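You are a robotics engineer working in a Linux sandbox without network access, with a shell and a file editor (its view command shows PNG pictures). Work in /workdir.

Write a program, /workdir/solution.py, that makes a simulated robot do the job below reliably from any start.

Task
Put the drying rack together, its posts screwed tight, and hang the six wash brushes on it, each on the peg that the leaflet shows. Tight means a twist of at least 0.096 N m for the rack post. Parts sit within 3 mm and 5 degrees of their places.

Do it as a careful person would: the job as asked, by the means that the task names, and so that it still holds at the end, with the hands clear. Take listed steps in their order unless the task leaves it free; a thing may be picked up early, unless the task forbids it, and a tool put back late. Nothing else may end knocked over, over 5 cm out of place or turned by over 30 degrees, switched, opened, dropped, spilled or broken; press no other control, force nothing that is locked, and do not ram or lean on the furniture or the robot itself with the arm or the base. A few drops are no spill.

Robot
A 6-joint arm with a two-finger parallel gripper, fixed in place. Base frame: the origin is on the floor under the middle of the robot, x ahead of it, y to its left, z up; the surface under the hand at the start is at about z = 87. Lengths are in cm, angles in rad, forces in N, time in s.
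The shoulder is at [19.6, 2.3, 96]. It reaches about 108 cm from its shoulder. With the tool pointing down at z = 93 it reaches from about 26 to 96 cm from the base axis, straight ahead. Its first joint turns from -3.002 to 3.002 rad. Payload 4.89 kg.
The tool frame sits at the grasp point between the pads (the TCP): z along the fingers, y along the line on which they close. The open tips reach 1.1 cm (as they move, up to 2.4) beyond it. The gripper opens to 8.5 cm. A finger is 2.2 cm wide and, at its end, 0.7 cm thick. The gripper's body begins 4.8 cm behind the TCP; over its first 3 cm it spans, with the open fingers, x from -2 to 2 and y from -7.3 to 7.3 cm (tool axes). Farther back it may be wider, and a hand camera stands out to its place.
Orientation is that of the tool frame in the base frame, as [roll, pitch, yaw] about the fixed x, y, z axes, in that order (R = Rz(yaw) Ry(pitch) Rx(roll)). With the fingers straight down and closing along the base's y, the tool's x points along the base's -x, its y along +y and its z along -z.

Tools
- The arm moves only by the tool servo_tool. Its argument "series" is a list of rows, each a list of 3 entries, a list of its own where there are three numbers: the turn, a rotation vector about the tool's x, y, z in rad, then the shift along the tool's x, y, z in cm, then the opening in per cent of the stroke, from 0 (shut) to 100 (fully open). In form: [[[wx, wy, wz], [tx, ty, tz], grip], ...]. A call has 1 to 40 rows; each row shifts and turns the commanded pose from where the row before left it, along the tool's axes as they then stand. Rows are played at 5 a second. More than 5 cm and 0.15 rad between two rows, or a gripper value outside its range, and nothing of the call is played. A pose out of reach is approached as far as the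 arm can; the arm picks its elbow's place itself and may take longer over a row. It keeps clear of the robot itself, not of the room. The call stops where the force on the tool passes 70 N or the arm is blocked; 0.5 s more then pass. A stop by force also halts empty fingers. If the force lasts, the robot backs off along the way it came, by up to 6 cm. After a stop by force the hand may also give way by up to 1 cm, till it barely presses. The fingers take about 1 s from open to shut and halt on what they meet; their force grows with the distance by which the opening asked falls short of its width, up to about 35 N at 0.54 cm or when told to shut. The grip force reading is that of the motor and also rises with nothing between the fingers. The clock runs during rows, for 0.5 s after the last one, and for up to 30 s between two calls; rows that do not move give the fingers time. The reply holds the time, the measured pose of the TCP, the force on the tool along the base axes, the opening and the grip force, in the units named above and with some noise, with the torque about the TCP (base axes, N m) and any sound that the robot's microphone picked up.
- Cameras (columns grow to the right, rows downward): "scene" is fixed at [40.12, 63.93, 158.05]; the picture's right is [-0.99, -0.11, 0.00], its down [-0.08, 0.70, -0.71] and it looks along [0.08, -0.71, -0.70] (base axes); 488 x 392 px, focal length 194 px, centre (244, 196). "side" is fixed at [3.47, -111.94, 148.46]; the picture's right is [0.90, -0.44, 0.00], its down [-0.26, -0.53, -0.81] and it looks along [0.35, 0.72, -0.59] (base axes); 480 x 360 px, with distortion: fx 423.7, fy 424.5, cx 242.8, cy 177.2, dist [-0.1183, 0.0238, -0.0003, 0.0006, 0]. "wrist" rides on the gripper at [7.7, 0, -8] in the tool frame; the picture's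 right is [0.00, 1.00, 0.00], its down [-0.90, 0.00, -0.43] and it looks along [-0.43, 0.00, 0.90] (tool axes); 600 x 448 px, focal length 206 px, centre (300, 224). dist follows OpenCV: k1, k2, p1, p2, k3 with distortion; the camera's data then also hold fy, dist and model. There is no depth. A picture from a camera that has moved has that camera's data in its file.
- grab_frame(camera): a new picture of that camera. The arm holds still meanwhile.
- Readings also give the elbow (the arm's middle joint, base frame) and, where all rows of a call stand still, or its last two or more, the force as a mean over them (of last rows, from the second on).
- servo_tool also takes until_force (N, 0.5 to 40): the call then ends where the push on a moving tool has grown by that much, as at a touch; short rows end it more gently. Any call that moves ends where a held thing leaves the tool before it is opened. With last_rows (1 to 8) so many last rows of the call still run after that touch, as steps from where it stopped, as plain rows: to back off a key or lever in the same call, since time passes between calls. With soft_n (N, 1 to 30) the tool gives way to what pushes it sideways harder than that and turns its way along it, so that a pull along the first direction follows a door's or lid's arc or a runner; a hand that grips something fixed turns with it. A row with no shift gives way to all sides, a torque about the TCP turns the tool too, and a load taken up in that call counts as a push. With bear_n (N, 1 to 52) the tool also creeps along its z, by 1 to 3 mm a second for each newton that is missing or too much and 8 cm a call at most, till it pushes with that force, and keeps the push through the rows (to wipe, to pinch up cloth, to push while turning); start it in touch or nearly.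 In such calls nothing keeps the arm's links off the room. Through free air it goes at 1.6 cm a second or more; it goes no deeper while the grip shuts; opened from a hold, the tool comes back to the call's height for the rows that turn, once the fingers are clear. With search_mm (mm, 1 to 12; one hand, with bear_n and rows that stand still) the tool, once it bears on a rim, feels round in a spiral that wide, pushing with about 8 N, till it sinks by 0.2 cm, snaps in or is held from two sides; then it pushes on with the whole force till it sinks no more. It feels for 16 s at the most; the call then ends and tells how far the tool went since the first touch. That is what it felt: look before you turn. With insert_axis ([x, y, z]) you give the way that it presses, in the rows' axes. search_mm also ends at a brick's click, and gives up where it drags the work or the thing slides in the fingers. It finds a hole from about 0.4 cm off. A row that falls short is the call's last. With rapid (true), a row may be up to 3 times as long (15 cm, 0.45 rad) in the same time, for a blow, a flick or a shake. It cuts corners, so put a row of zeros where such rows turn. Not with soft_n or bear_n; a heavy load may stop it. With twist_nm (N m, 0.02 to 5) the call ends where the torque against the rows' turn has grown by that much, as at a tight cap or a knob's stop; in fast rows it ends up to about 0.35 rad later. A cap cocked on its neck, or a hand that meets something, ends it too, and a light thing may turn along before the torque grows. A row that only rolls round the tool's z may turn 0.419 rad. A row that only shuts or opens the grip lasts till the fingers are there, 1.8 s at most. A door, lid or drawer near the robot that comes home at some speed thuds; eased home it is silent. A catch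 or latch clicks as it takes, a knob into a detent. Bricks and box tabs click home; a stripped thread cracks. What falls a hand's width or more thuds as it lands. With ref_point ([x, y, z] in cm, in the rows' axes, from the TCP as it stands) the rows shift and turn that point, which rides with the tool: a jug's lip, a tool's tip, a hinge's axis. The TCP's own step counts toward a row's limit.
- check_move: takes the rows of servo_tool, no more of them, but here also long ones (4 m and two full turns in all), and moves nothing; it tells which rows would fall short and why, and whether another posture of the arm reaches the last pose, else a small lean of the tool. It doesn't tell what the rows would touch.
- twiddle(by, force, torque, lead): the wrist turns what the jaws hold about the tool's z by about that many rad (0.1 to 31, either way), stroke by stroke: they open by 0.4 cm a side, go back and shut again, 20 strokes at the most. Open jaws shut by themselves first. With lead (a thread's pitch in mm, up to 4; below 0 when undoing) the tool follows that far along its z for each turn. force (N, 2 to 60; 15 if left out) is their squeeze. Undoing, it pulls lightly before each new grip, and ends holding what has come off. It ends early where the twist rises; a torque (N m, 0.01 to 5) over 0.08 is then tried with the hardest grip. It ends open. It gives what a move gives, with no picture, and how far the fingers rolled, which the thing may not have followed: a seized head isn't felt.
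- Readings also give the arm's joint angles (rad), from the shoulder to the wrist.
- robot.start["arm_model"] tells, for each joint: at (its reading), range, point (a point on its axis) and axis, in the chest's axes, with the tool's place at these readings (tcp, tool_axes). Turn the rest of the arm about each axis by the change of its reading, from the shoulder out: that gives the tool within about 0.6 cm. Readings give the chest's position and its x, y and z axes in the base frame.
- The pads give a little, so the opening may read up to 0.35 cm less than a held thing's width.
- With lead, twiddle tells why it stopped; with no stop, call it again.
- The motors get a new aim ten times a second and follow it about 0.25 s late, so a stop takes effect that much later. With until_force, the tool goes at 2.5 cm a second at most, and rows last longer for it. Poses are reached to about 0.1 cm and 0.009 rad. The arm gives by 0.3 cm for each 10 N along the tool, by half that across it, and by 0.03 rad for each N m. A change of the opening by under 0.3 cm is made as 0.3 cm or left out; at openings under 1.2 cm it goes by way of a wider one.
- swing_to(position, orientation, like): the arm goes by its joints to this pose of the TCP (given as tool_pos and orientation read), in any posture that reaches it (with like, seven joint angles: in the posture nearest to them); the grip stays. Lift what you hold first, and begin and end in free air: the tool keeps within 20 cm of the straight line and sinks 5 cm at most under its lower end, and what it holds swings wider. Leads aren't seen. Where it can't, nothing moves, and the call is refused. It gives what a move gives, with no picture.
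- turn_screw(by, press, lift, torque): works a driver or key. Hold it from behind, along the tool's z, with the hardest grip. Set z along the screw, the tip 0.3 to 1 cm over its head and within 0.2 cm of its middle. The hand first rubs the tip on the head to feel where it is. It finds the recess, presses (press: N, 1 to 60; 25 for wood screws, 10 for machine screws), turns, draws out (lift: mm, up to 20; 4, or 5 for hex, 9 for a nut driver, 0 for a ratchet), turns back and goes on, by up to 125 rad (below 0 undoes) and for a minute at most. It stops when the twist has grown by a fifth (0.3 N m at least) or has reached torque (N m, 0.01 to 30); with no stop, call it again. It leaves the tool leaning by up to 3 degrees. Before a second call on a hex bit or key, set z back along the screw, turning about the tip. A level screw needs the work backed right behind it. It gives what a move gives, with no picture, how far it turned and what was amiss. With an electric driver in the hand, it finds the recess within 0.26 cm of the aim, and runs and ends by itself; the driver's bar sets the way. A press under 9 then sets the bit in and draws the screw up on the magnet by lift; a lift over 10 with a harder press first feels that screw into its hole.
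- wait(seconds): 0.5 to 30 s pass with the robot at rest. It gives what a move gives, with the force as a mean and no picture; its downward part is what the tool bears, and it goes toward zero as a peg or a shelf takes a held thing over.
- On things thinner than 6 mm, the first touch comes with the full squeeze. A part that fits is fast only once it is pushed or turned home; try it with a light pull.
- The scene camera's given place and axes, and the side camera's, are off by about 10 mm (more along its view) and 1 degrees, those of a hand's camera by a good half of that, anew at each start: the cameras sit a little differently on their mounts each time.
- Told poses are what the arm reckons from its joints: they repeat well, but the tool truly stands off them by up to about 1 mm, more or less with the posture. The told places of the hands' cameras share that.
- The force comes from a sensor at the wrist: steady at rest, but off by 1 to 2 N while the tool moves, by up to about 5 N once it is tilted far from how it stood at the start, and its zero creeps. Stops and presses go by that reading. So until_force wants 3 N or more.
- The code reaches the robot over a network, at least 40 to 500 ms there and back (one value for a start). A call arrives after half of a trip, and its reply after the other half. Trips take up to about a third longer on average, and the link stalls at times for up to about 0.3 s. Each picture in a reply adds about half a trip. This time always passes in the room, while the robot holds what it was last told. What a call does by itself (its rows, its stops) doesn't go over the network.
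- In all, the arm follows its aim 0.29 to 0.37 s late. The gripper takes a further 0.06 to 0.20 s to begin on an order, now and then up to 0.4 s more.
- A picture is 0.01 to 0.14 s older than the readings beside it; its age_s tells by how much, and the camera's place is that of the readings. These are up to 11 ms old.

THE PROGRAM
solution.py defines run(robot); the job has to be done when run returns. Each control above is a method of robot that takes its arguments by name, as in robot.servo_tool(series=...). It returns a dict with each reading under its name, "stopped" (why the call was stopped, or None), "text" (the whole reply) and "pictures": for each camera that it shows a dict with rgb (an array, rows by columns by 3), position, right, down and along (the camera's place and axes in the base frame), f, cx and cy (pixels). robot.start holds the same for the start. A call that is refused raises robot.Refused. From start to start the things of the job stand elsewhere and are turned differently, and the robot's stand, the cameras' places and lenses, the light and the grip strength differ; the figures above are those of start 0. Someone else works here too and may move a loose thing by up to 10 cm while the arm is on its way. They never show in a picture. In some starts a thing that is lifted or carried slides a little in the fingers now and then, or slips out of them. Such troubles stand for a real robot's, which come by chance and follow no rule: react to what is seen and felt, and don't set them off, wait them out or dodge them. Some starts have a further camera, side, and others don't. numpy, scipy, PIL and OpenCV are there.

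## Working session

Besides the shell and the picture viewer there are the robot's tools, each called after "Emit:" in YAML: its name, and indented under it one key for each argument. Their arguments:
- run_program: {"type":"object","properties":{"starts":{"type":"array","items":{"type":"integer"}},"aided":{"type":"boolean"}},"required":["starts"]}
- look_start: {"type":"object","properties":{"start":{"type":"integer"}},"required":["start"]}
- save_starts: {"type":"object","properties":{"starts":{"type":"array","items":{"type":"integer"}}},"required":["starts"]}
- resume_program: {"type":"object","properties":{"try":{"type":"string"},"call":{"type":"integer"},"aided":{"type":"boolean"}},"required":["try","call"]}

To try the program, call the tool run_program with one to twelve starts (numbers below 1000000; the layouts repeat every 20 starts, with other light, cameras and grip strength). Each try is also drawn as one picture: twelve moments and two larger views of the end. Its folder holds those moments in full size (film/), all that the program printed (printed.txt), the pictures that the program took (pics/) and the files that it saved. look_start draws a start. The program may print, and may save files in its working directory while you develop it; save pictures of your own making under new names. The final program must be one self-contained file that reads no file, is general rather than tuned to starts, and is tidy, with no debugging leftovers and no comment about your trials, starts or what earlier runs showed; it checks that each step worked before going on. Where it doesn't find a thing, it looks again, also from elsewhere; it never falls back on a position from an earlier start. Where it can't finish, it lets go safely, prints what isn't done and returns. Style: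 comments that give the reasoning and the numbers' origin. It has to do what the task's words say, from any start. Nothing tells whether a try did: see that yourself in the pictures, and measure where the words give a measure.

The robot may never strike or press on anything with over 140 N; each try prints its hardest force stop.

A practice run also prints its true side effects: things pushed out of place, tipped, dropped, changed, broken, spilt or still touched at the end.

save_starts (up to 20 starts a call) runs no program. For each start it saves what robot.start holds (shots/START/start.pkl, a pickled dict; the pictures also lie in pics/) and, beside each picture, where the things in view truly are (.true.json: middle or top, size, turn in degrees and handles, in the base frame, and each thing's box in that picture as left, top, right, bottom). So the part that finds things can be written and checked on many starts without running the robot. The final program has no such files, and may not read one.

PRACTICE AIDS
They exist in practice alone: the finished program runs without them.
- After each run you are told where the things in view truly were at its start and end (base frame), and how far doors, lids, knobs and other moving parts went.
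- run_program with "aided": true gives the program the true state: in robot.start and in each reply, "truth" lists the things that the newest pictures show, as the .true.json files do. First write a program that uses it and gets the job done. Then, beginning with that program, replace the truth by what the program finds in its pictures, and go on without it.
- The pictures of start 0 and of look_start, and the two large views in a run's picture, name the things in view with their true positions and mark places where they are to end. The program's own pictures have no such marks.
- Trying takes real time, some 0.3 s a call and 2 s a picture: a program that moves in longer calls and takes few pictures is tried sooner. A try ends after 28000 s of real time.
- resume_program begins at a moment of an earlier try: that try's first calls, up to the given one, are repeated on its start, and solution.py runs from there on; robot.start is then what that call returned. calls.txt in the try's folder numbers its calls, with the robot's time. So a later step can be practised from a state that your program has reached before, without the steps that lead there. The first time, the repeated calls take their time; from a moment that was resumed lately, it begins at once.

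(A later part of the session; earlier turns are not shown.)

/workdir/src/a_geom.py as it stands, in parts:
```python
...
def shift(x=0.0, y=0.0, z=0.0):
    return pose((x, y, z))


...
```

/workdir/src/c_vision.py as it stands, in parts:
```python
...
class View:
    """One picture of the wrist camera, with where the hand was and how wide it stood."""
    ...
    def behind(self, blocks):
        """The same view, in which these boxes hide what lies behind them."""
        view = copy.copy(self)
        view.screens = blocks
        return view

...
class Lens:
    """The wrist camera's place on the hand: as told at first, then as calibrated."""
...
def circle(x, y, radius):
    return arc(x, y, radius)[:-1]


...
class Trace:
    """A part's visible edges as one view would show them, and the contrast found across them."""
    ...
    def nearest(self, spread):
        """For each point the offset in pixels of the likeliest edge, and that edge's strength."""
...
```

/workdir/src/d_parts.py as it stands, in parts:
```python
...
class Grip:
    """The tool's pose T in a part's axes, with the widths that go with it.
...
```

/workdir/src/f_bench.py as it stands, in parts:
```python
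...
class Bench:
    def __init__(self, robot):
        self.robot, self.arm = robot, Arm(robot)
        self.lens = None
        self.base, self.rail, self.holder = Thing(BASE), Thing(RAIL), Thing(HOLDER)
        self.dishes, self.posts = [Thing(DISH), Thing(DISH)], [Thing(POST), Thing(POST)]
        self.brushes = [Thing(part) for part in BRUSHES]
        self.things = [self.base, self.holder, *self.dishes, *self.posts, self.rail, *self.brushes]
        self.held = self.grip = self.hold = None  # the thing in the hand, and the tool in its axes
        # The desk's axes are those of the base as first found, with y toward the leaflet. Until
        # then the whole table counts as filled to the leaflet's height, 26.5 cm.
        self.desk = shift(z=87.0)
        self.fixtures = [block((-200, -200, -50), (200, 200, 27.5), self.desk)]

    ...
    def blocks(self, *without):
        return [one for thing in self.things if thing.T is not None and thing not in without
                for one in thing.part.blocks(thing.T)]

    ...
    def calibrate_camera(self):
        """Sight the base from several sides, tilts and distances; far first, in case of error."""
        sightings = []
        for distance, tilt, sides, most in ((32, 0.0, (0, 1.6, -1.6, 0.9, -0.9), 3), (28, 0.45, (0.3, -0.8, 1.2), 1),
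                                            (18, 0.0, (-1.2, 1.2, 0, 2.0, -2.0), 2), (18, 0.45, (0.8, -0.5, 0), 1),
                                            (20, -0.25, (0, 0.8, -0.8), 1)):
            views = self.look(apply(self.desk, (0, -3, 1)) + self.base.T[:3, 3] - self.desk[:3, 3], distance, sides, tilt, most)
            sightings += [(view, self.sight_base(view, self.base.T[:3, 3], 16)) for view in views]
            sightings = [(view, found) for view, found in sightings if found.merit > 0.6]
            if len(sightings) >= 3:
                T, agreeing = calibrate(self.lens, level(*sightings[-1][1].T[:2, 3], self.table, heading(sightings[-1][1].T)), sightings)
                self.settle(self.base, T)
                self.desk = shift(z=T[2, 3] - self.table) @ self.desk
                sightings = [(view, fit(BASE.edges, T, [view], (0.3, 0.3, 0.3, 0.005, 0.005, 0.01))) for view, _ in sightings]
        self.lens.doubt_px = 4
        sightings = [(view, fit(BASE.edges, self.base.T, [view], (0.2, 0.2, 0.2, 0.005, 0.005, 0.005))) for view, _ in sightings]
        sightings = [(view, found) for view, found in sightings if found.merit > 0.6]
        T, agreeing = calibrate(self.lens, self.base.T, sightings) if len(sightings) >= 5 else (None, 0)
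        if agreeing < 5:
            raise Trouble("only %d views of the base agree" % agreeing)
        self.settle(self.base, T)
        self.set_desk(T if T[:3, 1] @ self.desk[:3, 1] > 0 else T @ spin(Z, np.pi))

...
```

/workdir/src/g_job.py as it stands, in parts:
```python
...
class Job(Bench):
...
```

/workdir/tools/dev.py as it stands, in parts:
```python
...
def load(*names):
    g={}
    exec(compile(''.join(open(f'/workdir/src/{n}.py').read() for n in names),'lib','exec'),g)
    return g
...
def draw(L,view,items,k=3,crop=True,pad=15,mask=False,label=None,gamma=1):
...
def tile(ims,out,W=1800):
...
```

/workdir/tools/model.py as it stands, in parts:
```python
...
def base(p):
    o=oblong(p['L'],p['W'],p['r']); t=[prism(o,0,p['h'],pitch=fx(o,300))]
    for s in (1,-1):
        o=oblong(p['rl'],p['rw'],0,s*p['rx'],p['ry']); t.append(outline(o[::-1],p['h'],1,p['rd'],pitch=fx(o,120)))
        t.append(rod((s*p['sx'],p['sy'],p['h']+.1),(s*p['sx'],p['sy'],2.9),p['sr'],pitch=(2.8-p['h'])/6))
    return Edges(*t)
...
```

```bash
cd /workdir; cut -c1-230 runs/015_start0/printed.txt | grep -v "^      fit base v\[[0-9]\]" | head -190; wc -l src/*.py
```

```text
== find the desk #0 cpu 0
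    #1 servo t3 11  [29.36, -41.93, 118.02] F [-0.5, -0.5, -0.6] w 8.53  
    #2 view 0
      sight_base  cpu 1.3 [[ 47.  -62.4  85.3] s0.87 l0.96 n465]
    #3 servo t6 3  [32.4, -40.09, 118.05] F [-0.2, -0.9, -0.5] w 8.53  
    #4 view 1
      sight_base  cpu 0.8 [[ 46.9 -62.4  85.4] s0.87 l0.93 n422]
    #5 servo t10 11  [44.98, -64.07, 111.46] F [-0.1, 0.3, 0.0] w 8.53  
    #6 view 2
    #7 servo t13 15  [45.64, -61.39, 111.47] F [0.1, -0.5, -0.2] w 8.53  
    #8 view 3
    #9 servo t20 28  [42.29, -63.37, 111.51] F [0.2, 0.0, -0.2] w 8.53  
    #10 view 4
      sight_base  cpu 0.6 [[ 46.5 -61.8  85.9] s0.93 l0.94 n366]
      sight_base  cpu 0.5 [[ 46.3 -61.8  85.8] s0.93 l0.95 n277]
      sight_base  cpu 0.6 [[ 46.5 -62.   85.9] s0.91 l0.91 n346]
    #11 servo t26 17  [47.85, -62.83, 106.07] F [-0.7, 0.1, 0.1] w 8.53  
    #12 view 5
      sight_base  cpu 0.6 [[ 46.3 -61.9  85.9] s0.92 l0.93 n346]
    #13 servo t30 14  [40.82, -65.52, 96.58] F [0.7, 0.5, 0.2] w 8.53  
    #14 view 6
    #15 servo t36 22  [47.77, -61.05, 96.63] F [-0.2, -0.1, 0.1] w 8.53  
    #16 view 7
      sight_base  cpu 0.7 [[ 47.1 -62.8  84.8] s0.56 l0.72 n320]
      sight_base  cpu 0.7 [[ 46.4 -61.9  86.9] s0.91 l0.92 n320]
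    #17 servo t39 6  [50.39, -62.42, 94.76] F [-0.7, 1.9, 0.2] w 8.53  
    #18 view 8
      sight_base  cpu 0.7 [[ 46.4 -61.9  86.9] s0.92 l0.92 n312]
    #19 servo t43 10  [44.19, -62.95, 99.21] F [0.1, -1.0, -0.8] w 8.53  
    #20 view 9
      sight_base  cpu 0.8 [[ 46.4 -61.9  86.9] s0.84 l0.87 n447]
   mount [-0.104  0.551 -0.968  0.001  0.    -0.002] desk [ 46.437 -61.894  86.967] -89.09364395178511
== survey #20 cpu 10
    #21 servo t48 10  [36.79, -59.91, 117.25] F [0.3, -0.4, -0.3] w 8.53  
    #22 view 10
    #23 servo t51 10  [38.37, -35.88, 117.17] F [0.2, 0.0, 0.0] w 8.53  
    #24 view 11
    #25 servo t54 10  [40.44, -44.24, 117.23] F [0.5, 0.0, 0.1] w 8.53  
    #26 view 12
      spot holder cpu 0.9 [[ 48. -33.  87.] s0.74 l0.72 n496] [[ 32.4 -27.8  87. ] s0.49 l0.58 n457] [[ 44.5 -68.4  87. ] s0.91 l1.00 n28]
      spot dish cpu 1.5 [[ 36.5 -69.5  87. ] s0.79 l0.93 n485] [[ 36.8 -56.6  87. ] s0.75 l0.92 n618]
      spot dish cpu 1.5 [[ 36.8 -56.6  87. ] s0.75 l0.92 n618]
      spot post cpu 1.2 [[ 47.8 -29.8  88.2] s0.76 l0.78 n759] [[ 48.2 -36.2  88.2] s0.75 l0.85 n712] [[ 50.8 -36.   88.2] s0.38 l0.68 n664]
      spot post cpu 1.1 [[ 48.2 -36.2  88.2] s0.75 l0.85 n712] [[ 50.8 -36.   88.2] s0.38 l0.68 n664] [[ 59.5 -35.4  88.2] s0.35 l0.69 n496]
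      spot rail cpu 3.2 [[ 29.3 -60.8  87. ] s0.72 l0.85 n1388] [[ 52.6 -59.1  87. ] s0.59 l0.80 n888] [[ 52.6 -64.8  87. ] s0.57 l0.79 n798]
      spot red brush cpu 1.8 [[ 37.  -35.4  88.5] s0.85 l0.94 n702] [[ 28.2 -35.8  88.5] s0.39 l0.89 n711] [[ 70.8 -77.8  88.5] s0.45 l0.00 n117]
      spot yellow brush cpu 1.7 [[ 36.3 -23.2  88.5] s0.86 l0.91 n426] [[ 28.1 -23.4  88.5] s0.36 l0.80 n438] [[ 37.7 -43.5  88.5] s0.56 l0.02 n543]
      spot green brush cpu 1.8 [[ 37.3 -43.6  88.5] s0.82 l0.77 n515] [[ 36.8 -35.5  88.5] s0.56 l1.00 n644] [[ 29.4 -44.1  88.5] s0.34 l0.71 n507]
      spot blue brush cpu 2.4 [[ 36.5 -27.2  88.5] s0.80 l0.95 n444] [[ 29.  -27.5  88.5] s0.43 l0.88 n463] [[ 37.3 -43.7  88.5] s0.59 l0.03 n484]
      spot white brush cpu 2.2 [[ 37.1 -39.6  88.5] s0.88 l0.96 n577] [[ 56.2 -45.7  88.5] s0.54 l0.69 n309] [[ 29.8 -39.9  88.5] s0.52 l0.88 n576]
      spot black brush cpu 2.6 [[ 36.7 -31.4  88.5] s0.82 l0.93 n489] [[ 36.3 -23.2  88.5] s0.74 l1.00 n351] [[ 37.1 -39.6  88.5] s0.71 l1.00 n544]
== turn the base #26 cpu 32
== put in a dish #26 cpu 32
    #27 servo t77 2  [40.44, -44.23, 117.24] F [0.6, 0.0, 0.2] w 5.45  
    #28 servo t80 10  [36.75, -56.63, 95.07] F [-0.1, 0.0, 0.3] w 5.45  
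    #29 view 13
      fit dish v[13] s0.85 l0.91 n188 step [-0.047  0.039  0.    -0.     0.    -0.002] mid [ 36.749 -56.656  87.797]
    #30 servo t81 3  [36.74, -56.62, 93.88] F [0.2, 0.3, 0.7] w 5.45  
    #31 servo t84 9 {'until_force': 6.0} [36.76, -56.66, 90.05] F [-0.1, 0.1, 0.6] w 5.45  
    #32 servo t85 2  [36.76, -56.65, 90.06] F [-0.2, 0.0, 0.8] w 4.0  
    #33 servo t87 4  [36.76, -56.67, 92.08] F [0.4, -0.1, -0.3] w 3.6 stopped in row 4: the held thing left the tool; the commanded pose is  
put in a dish: the arm was stopped on its way: stopped in row 4: the held thing left the tool; the commanded pose is now the measured one
    #34 servo t89 7  [36.74, -56.61, 97.07] F [0.0, 0.5, 0.1] w 3.6  
    #35 servo t90 2  [36.75, -56.61, 97.07] F [0.0, 0.6, -0.1] w 5.39  
    #36 servo t92 6  [36.47, -69.48, 95.12] F [-0.1, 0.3, 0.0] w 5.39  
    #37 view 14
      fit dish v[14] s0.85 l0.88 n180 step [-0.078  0.079  0.     0.     0.    -0.006] mid [ 36.381 -69.538  87.797]
    #38 servo t94 3  [36.41, -69.56, 93.88] F [0.0, 0.4, 0.2] w 5.39  
    #39 servo t96 9 {'until_force': 6.0} [36.41, -69.55, 90.09] F [0.1, 0.0, 0.6] w 5.39  
    #40 servo t98 2  [36.41, -69.55, 90.1] F [0.1, -0.2, 0.7] w 4.0  
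    #41 servo t99 4  [36.4, -69.55, 92.12] F [-0.3, -0.2, -0.9] w 4.0  
    #42 servo t102 10  [44.66, -56.06, 92.96] F [0.4, -0.2, -0.3] w 4.0  
    #43 view 15
      fit dish v[15] s0.81 l0.76 n193 step [ 0.071 -0.003  0.098 -0.001 -0.013 -0.001] mid [ 44.634 -55.99   90.754]
      fit dish v[15] s0.80 l0.76 n193 step [ 0.068 -0.004  0.097 -0.001 -0.013 -0.001] mid [ 44.634 -55.994  90.754]
      fit base v[15] s0.82 l0.71 n148 step [ 0.016  0.005 -0.    -0.    -0.     0.001] mid [ 46.443 -61.911  88.567]
    #44 servo t104 2  [44.63, -56.2, 92.82] F [-0.2, -0.1, 0.1] w 4.0  
    #45 servo t106 11 {'until_force': 4.0} [44.61, -56.22, 91.42] F [0.6, -0.5, 1.4] w 4.0 stopped in row 10: the force on the tool changed by as much as was ask 
      offset [ 0.037 -0.054  0.167]
      offset [ 0.037 -0.054  0.167]
    #46 servo t108 2  [44.61, -56.21, 91.42] F [0.2, -0.1, 0.5] w 5.39  
    #47 servo t110 6  [44.66, -56.1, 96.46] F [-0.3, -0.5, -0.7] w 5.39  
    #48 view 16
      fit base v[16] s0.86 l0.92 n190 step [-0.01  -0.016  0.     0.     0.    -0.001] mid [ 46.426 -61.901  88.567]
      fit dish v[16] s0.93 l0.91 n188 step [ 0.006  0.029  0.195 -0.001 -0.009  0.003] mid [ 44.604 -56.131  89.242]
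== put in a dish #48 cpu 33
    #49 servo t112 7  [39.92, -62.13, 110.58] F [0.3, 1.1, 0.2] w 5.39  
    #50 view 17
    #51 servo t115 10  [43.1, -57.04, 110.57] F [-0.3, 0.5, 0.3] w 5.39  
    #52 view 18
      spot dish cpu 1.0 [[ 36.9 -56.6  87.2] s0.92 l0.95 n340] [[ 36.9 -56.6  87.2] s0.86 l0.95 n390] [[ 32.9 -41.2  88. ] s0.57 l0.31 n482]
    #53 servo t118 5  [42.78, -58.13, 99.63] F [0.0, 0.8, 0.8] w 5.39  
    #54 view 19
    #55 servo t121 15  [35.18, -62.49, 99.61] F [0.8, 0.0, 0.5] w 5.39  
    #56 view 20
      fit dish v[17, 18, 19, 20] s0.89 l0.88 n754 step [ 0.001  0.009 -0.19  -0.006 -0.001 -0.   ] mid [ 36.853 -56.638  87.838]
      fit dish v[19, 20] s0.94 l0.81 n364 step [ 0.001  0.001 -0.02  -0.001 -0.004 -0.   ] mid [ 36.851 -56.639  87.818]
      fit dish v[19, 20] s0.94 l0.81 n364 step [ 0.01   0.004 -0.021 -0.    -0.     0.   ] mid [ 36.849 -56.628  87.817]
      fit dish v[19, 20] s0.94 l0.81 n364 step [ 0.001  0.002 -0.018 -0.    -0.002 -0.   ] mid [ 36.851 -56.638  87.821]
    #57 servo t124 5  [36.87, -56.6, 95.14] F [0.2, -0.7, 0.7] w 5.39  
    #58 view 21
      fit dish v[21] s0.82 l0.92 n179 step [ 0.002  0.005 -0.    -0.     0.     0.001] mid [ 36.844 -56.627  87.817]
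    #59 servo t125 3  [36.88, -56.62, 93.96] F [0.3, 0.0, 0.6] w 5.39  
    #60 servo t128 9 {'until_force': 6.0} [36.87, -56.6, 90.16] F [0.1, 0.1, 0.5] w 5.39  
    #61 servo t129 2  [36.87, -56.59, 90.17] F [0.3, -0.1, 0.4] w 4.0  
    #62 servo t131 4  [36.85, -56.57, 92.19] F [0.4, 0.1, -0.5] w 4.0  
    #63 servo t133 8  [44.94, -67.69, 93.0] F [0.3, -0.2, 0.3] w 4.0  
    #64 view 22
      fit dish v[22] s0.77 l0.69 n191 step [ 0.025  0.001  0.074  0.    -0.014  0.001] mid [ 44.906 -67.715  90.721]
      fit dish v[22] s0.75 l0.67 n194 step [ 0.089 -0.038 -0.195  0.011  0.07  -0.014] mid [ 44.95  -67.581  90.45 ]
      fit base v[22] s0.91 l0.53 n111 step [ 0.265 -0.009 -0.    -0.     0.    -0.   ] mid [ 46.422 -62.166  88.567]
    #65 servo t134 2  [44.89, -67.96, 92.96] F [0.4, 0.5, -0.3] w 4.0  
    #66 view 23
      fit dish v[23] s0.76 l0.69 n191 step [-0.001  0.001 -0.002  0.    -0.    -0.   ] mid [ 44.857 -68.005  90.679]
      fit dish v[23] s0.75 l0.67 n196 step [ 0.243 -0.016  0.052 -0.005  0.036  0.005] mid [ 44.864 -67.731  90.734]
      fit base v[23] s0.87 l0.54 n117 step [-0.242 -0.     0.     0.     0.     0.001] mid [ 46.417 -61.924  88.567]
    #67 servo t136 2  [44.85, -67.68, 92.92] F [0.5, 0.3, -0.4] w 4.0  
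    #68 view 24
      fit dish v[24] s0.77 l0.69 n191 step [ 0.001 -0.     0.001  0.     0.     0.   ] mid [ 44.818 -67.725  90.641]
      fit dish v[24] s0.77 l0.69 n191 step [ 0.001  0.     0.001  0.001  0.    -0.   ] mid [ 44.818 -67.725  90.641]
      fit base v[24] s0.88 l0.53 n115 step [ 0.241 -0.014  0.    -0.     0.    -0.   ] mid [ 46.407 -62.166  88.567]
    #69 servo t137 2  [44.86, -67.88, 92.92] F [0.2, 0.4, -0.3] w 4.0  
    #70 servo t139 11 {'until_force': 4.0} [44.85, -67.85, 92.08] F [0.3, 0.7, 0.7] w 4.0 stopped in row 7: the force on the tool changed by as much as was aske 
      offset [-0.103  0.015  0.754]
      offset [-0.103  0.015  0.754]
    #71 servo t140 3  [44.88, -68.07, 92.96] F [-0.2, 0.1, -0.9] w 4.0  
put in a dish: the dish stopped 0.8 cm over its seat
    #72 servo t142 2  [44.86, -67.96, 92.94] F [0.0, -0.3, -0.7] w 4.0  
    #73 view 25
      fit dish v[25] s0.76 l0.70 n191 step [ 0.003  0.001  0.006 -0.     0.003 -0.001] mid [ 44.828 -68.019  90.667]
      fit dish v[25] s0.76 l0.70 n191 step [ 0.003  0.001  0.005 -0.     0.003 -0.001] mid [ 44.828 -68.019  90.666]
      fit base v[25] s0.84 l0.54 n124 step [-0.223 -0.011 -0.     0.     0.     0.   ] mid [ 46.393 -61.943  88.567]
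    #74 servo t143 2  [44.84, -67.76, 92.9] F [0.2, -0.3, -0.2] w 4.0  
    #75 view 26
      fit dish v[26] s0.75 l0.70 n191 step [-0.001 -0.001 -0.001 -0.     0.     0.   ] mid [ 44.809 -67.82   90.626]
      fit dish v[26] s0.75 l0.70 n192 step [-0.    -0.001 -0.001 -0.001  0.     0.   ] mid [ 44.809 -67.82   90.626]
      fit base v[26] s0.76 l0.54 n132 step [ 0.327 -0.002  0.    -0.    -0.    -0.001] mid [ 46.397 -62.27   88.567]
    #76 servo t144 2  [44.82, -68.08, 92.97] F [0.2, 0.3, -0.3] w 4.0  
    #77 view 27
      fit dish v[27] s0.75 l0.70 n191 step [ 0.001  0.     0.001 -0.    -0.    -0.   ] mid [ 44.789 -68.139  90.697]
      fit dish v[27] s0.75 l0.70 n191 step [ 0.001  0.     0.001 -0.    -0.    -0.   ] mid [ 44.789 -68.139  90.697]
      fit base v[27] s0.97 l0.53 n107 step [-0.312  0.023 -0.    -0.     0.     0.   ] mid [ 46.415 -61.958  88.567]
    #78 servo t146 2  [44.88, -67.74, 92.94] F [0.3, -0.4, -0.1] w 4.0  
    #79 servo t148 11 {'until_force': 4.0} [44.86, -67.75, 91.95] F [0.1, 0.5, 0.4] w 4.0 stopped in row 8: the force on the tool changed by as much as was aske 
      offset [0.03  0.018 0.63 ]
    #80 servo t155 8 {'bear_n': 10, 'search_mm': 4, 'insert_axis': [0.01399954267114851, 0.005592076367303227, 0.9998863642869128]} [44.85, -67.75, 91.35] F [-0.1, 0.0, 0.3] w 4.0 stopped in row 8: it sank and bears again, or is h
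      offset [-0.085 -0.007  0.03 ]
    #81 servo t157 2  [44.84, -67.74, 91.35] F [-0.1, 0.3, 0.3] w 5.39  
    #82 servo t159 6  [44.88, -67.88, 96.34] F [0.5, 0.1, -0.3] w 5.39  
    #83 view 28
      fit base v[28] s0.89 l0.71 n183 step [-0.041 -0.026 -0.     0.     0.    -0.001] mid [ 46.388 -61.918  88.567]
      fit dish v[28] s0.95 l0.87 n190 step [ 0.053 -0.034  0.196  0.002 -0.017  0.   ] mid [ 44.81  -67.702  89.243]
== draw the base near #83 cpu 36
== screw on a post #83 cpu 36
    #84 servo t160 2  [44.88, -67.88, 96.33] F [0.5, 0.1, -0.1] w 3.6  
    #85 servo t166 22  [48.21, -36.22, 111.11] F [0.5, 0.0, -0.3] w 3.6  
    #86 view 29
      fit post v[29] s0.76 l0.60 n236 step [-0.026 -0.021  0.    -0.    -0.    -0.001] mid [ 48.181 -36.208  97.567]
    #87 servo t167 3  [48.21, -36.23, 109.97] F [0.2, -0.1, 0.4] w 3.6  
    #88 servo t171 15 {'until_force': 6.0} [48.22, -36.24, 103.3] F [0.0, -0.1, 0.3] w 3.6  
    #89 servo t172 2  [48.22, -36.24, 103.31] F [0.0, -0.1, 0.8] w 2.0  
    #90 servo t174 6  [48.23, -36.22, 106.23] F [0.5, -0.4, -0.8] w 2.0  
    #91 servo t181 30  [48.89, -69.48, 106.35] F [0.9, 0.2, -0.2] w 2.0  
    #92 view 30
      fit post v[30] s0.82 l0.87 n168 step [ 0.075  0.043  0.107  0.001  0.002 -0.   ] mid [ 48.845 -69.544 100.713]
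      fit post v[30] s0.82 l0.87 n168 step [ 0.078  0.046  0.131  0.001  0.003 -0.   ] mid [ 48.833 -69.551 100.737]
      fit base v[30] s0.86 l0.75 n335 step [-0.075  0.038 -0.    -0.    -0.    -0.001] mid [ 46.425 -61.842  88.567]
    #93 servo t183 2  [49.05, -69.42, 106.23] F [0.1, -0.6, -0.5] w 2.0  
    #94 servo t185 14 {'until_force': 4.0} [49.04, -69.44, 104.51] F [-0.1, -0.2, 0.3] w 2.0 stopped in row 11: the force on the tool changed by as much as was ask 
      offset [0.11  0.106 0.557]
      offset [0.11  0.106 0.557]
    #95 servo t187 2  [49.04, -69.44, 104.51] F [0.1, -0.1, 0.3] w 2.87  
    #96 servo t190 14  [48.94, -69.39, 104.51] F [0.3, 0.0, 0.0] w 2.87  
    #97 twidd t256 0 {'by': 18, 'force': 25, 'torque': 0.15, 'lead': 1.0} [49.0, -69.45, 104.4] F [0.4, -0.4, 0.4] w 2.96  [('fingers rolled', '17.994'), ('strokes', '7')]
    #98 twidd t302 0 {'by': 18, 'force': 25, 'torque': 0.15, 'lead': 1.0} [49.03, -69.41, 104.25] F [0.3, -0.1, 0.1] w 2.96 the twist at the wrist rose to the torque asked for [('fingers rolled', '6.824'), ('strokes', '5')]
    #99 servo t304 2  [49.03, -69.4, 104.25] F [0.4, -0.2, 0.2] w 3.65  
    #100 servo t306 7  [49.02, -69.38, 112.22] F [-0.3, -0.2, -0.1] w 3.65  
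    #101 servo t308 7  [46.84, -65.92, 112.34] F [0.2, -1.3, -1.2] w 3.65  
    #102 view 31
      fit base v[31] s0.78 l0.68 n198 step [ 0.08  -0.037  0.     0.    -0.    -0.   ] mid [ 46.388 -61.923  88.567]
      fit post v[31] s0.80 l0.56 n241 step [ 0.113  0.176 -0.276 -0.004  0.002 -0.   ] mid [ 49.106 -69.614  98.041]
screw on a post: the post is not seen in its place
    #103 servo t313 21  [47.76, -29.85, 111.27] F [0.1, -0.4, -0.2] w 3.65  
    #104 view 32
      fit post v[32] s0.73 l0.61 n235 step [ 0.013 -0.011  0.    -0.    -0.     0.   ] mid [ 47.801 -29.807  97.567]
    #105 servo t314 3  [47.74, -29.85, 110.04] F [0.1, -0.1, 0.4] w 3.65  
    #106 servo t318 15 {'until_force': 6.0} [47.77, -29.89, 103.19] F [0.5, 0.0, 0.7] w 3.65  
    #107 servo t320 2  [47.77, -29.89, 103.2] F [0.6, 0.1, 1.0] w 2.0  
    #108 servo t322 6  [47.79, -29.85, 106.17] F [0.7, 0.0, -0.8] w 2.0  
    #109 servo t329 31  [48.83, -68.73, 109.67] F [-2.6, 19.8, 61.6] w 2.03  
   85 src/a_geom.py
  170 src/b_arm.py
   84 src/c_search.py
  362 src/c_vision.py
  144 src/d_parts.py
  118 src/e_room.py
   35 src/exp_head.py
  266 src/f_bench.py
  361 src/g_job.py
   60 src/x_dev.py
   16 src/x_exp.py
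   18 src/y1.py
   26 src/y2.py
   25 src/y3.py
   27 src/y4.py
   22 src/y5.py
   29 src/y6.py
   19 src/y7.py
 1867 total
```

View /workdir/runs/015_start0/film.png

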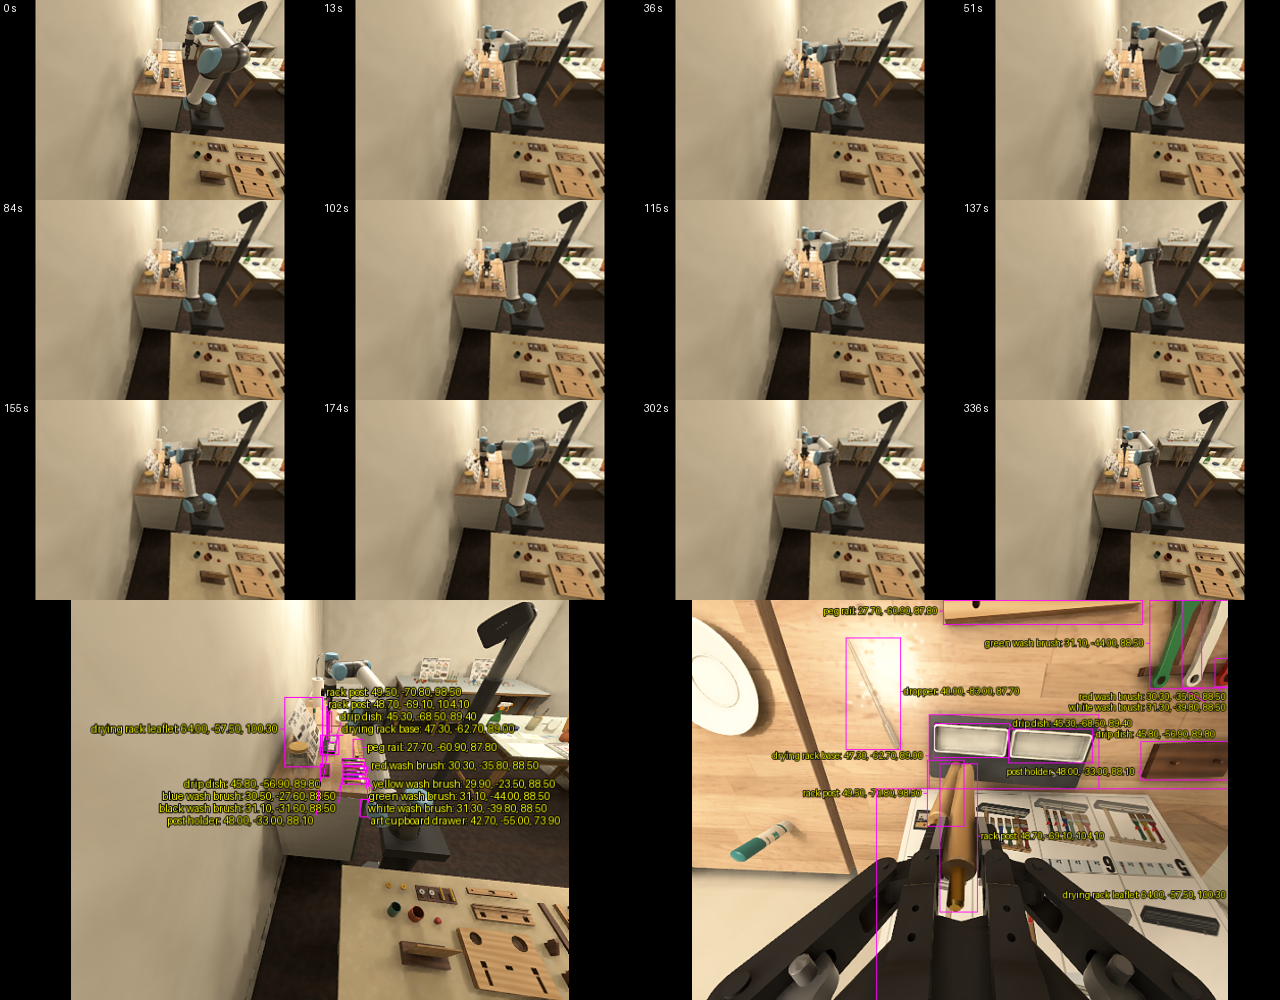

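```bash
cd /workdir/tools; cat > log.py <<'E'
from dev import *
L=load('a_geom','b_arm','c_vision','c_search','d_parts','e_room','f_bench','g_job'); globals().update(L)
class Fake:
    def __init__(s,start): s.start=start
def open_log(run,start=None):
    import re
    run=glob.glob('/workdir/runs/%s*'%run)[0]
    G=pickle.load(open(run+'/log.pkl','rb'))
    n=int(re.search(r'start(\d+)',run).group(1))%20
    job=Job(Fake(pickle.load(open('/workdir/shots/%d/start.pkl'%n,'rb'))))
    job.lens=Lens(G[0]['told']); job.G=G
    return job
def view_of(job,n):
    g=job.G[n]
    v=View(dict(rgb=cv2.imdecode(g['jpg'],1),f=g['f'],cx=g['centre'][0]+.5,cy=g['centre'][1]+.5),g['hand'],g['width'],job.lens); v.n=n; v.truth=g['truth']
    return v
def restore(job,n):
    g=job.G[n]
    job.lens.mount=g['mount']; job.lens.doubt_px=g['doubt_px']; job.desk=g['desk']; job.fixtures=list(g['fixtures'])
    for t,(T,lost,seat) in zip(job.things,g['state']): t.T,t.lost,t.seat=T,lost,seat
    job.held=job.things[g['held']] if g['held'] is not None else None; job.hold=g['hold']
    if g['grip']:
        job.grip=Grip((0,0,0),1,1); vars(job.grip).update(g['grip'])
    job.arm.T=g['hand'].copy(); job.arm.aim=g['hand'].copy(); job.arm.width=g['width']
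    return view_of(job,n)
def show(job,v,things,**k):
    return draw(L,v.behind([]),[],**k) if not things else _show(job,v,things,**k)
def _show(job,view,things,k=3,pad=20,label=None,gamma=1,crop=True):
    im=cv2.resize(np.clip(255*(view.rgb[:,:,::-1]/255)**gamma,0,255).astype(np.uint8),None,fx=k,fy=k,interpolation=cv2.INTER_CUBIC); allp=[]
    for th in things:
        th,T=th if isinstance(th,tuple) else (th,th.T)
        v=view.behind(job.blocks(th,*[o for o in job.things if o.lost]))
        t=Trace(th.part.edges,T,v,3)
        if not t.count: continue
        o,s=t.nearest(0.7); allp.append(t.uv)
        for p,oo,ss in zip(t.uv,o,s):
            cv2.circle(im,tuple(np.rint(((p+0.5)*k-0.5)*8).astype(int)),7,(0,255,0) if abs(oo)<0.6 and ss>0.3 else (255,0,255),-1,cv2.LINE_AA,3)
    if crop and allp:
        p=np.vstack(allp); a=np.maximum(p.min(0)-pad,0).astype(int)*k; b=(p.max(0)+pad).astype(int)*k
        im=im[a[1]:b[1],a[0]:b[0]].copy()
    cv2.putText(im,label or 'v%d'%view.n,(5,18),0,.55,(0,255,255),2)
    return im
E
cat > t15.py <<'E'
from log import *
job=open_log('015'); ims=[]
for n in (15,22,30,31):
    v=restore(job,n)
    th=[job.base]+([job.held] if job.held else [(job.posts[1],job.base.T@shift(7.6,2.4,1.95))])
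    ims.append(show(job,v,th,k=3,gamma=.7))
tile(ims,'../my/s.png')
E
python3 t15.py
```

```text
(no output)
```

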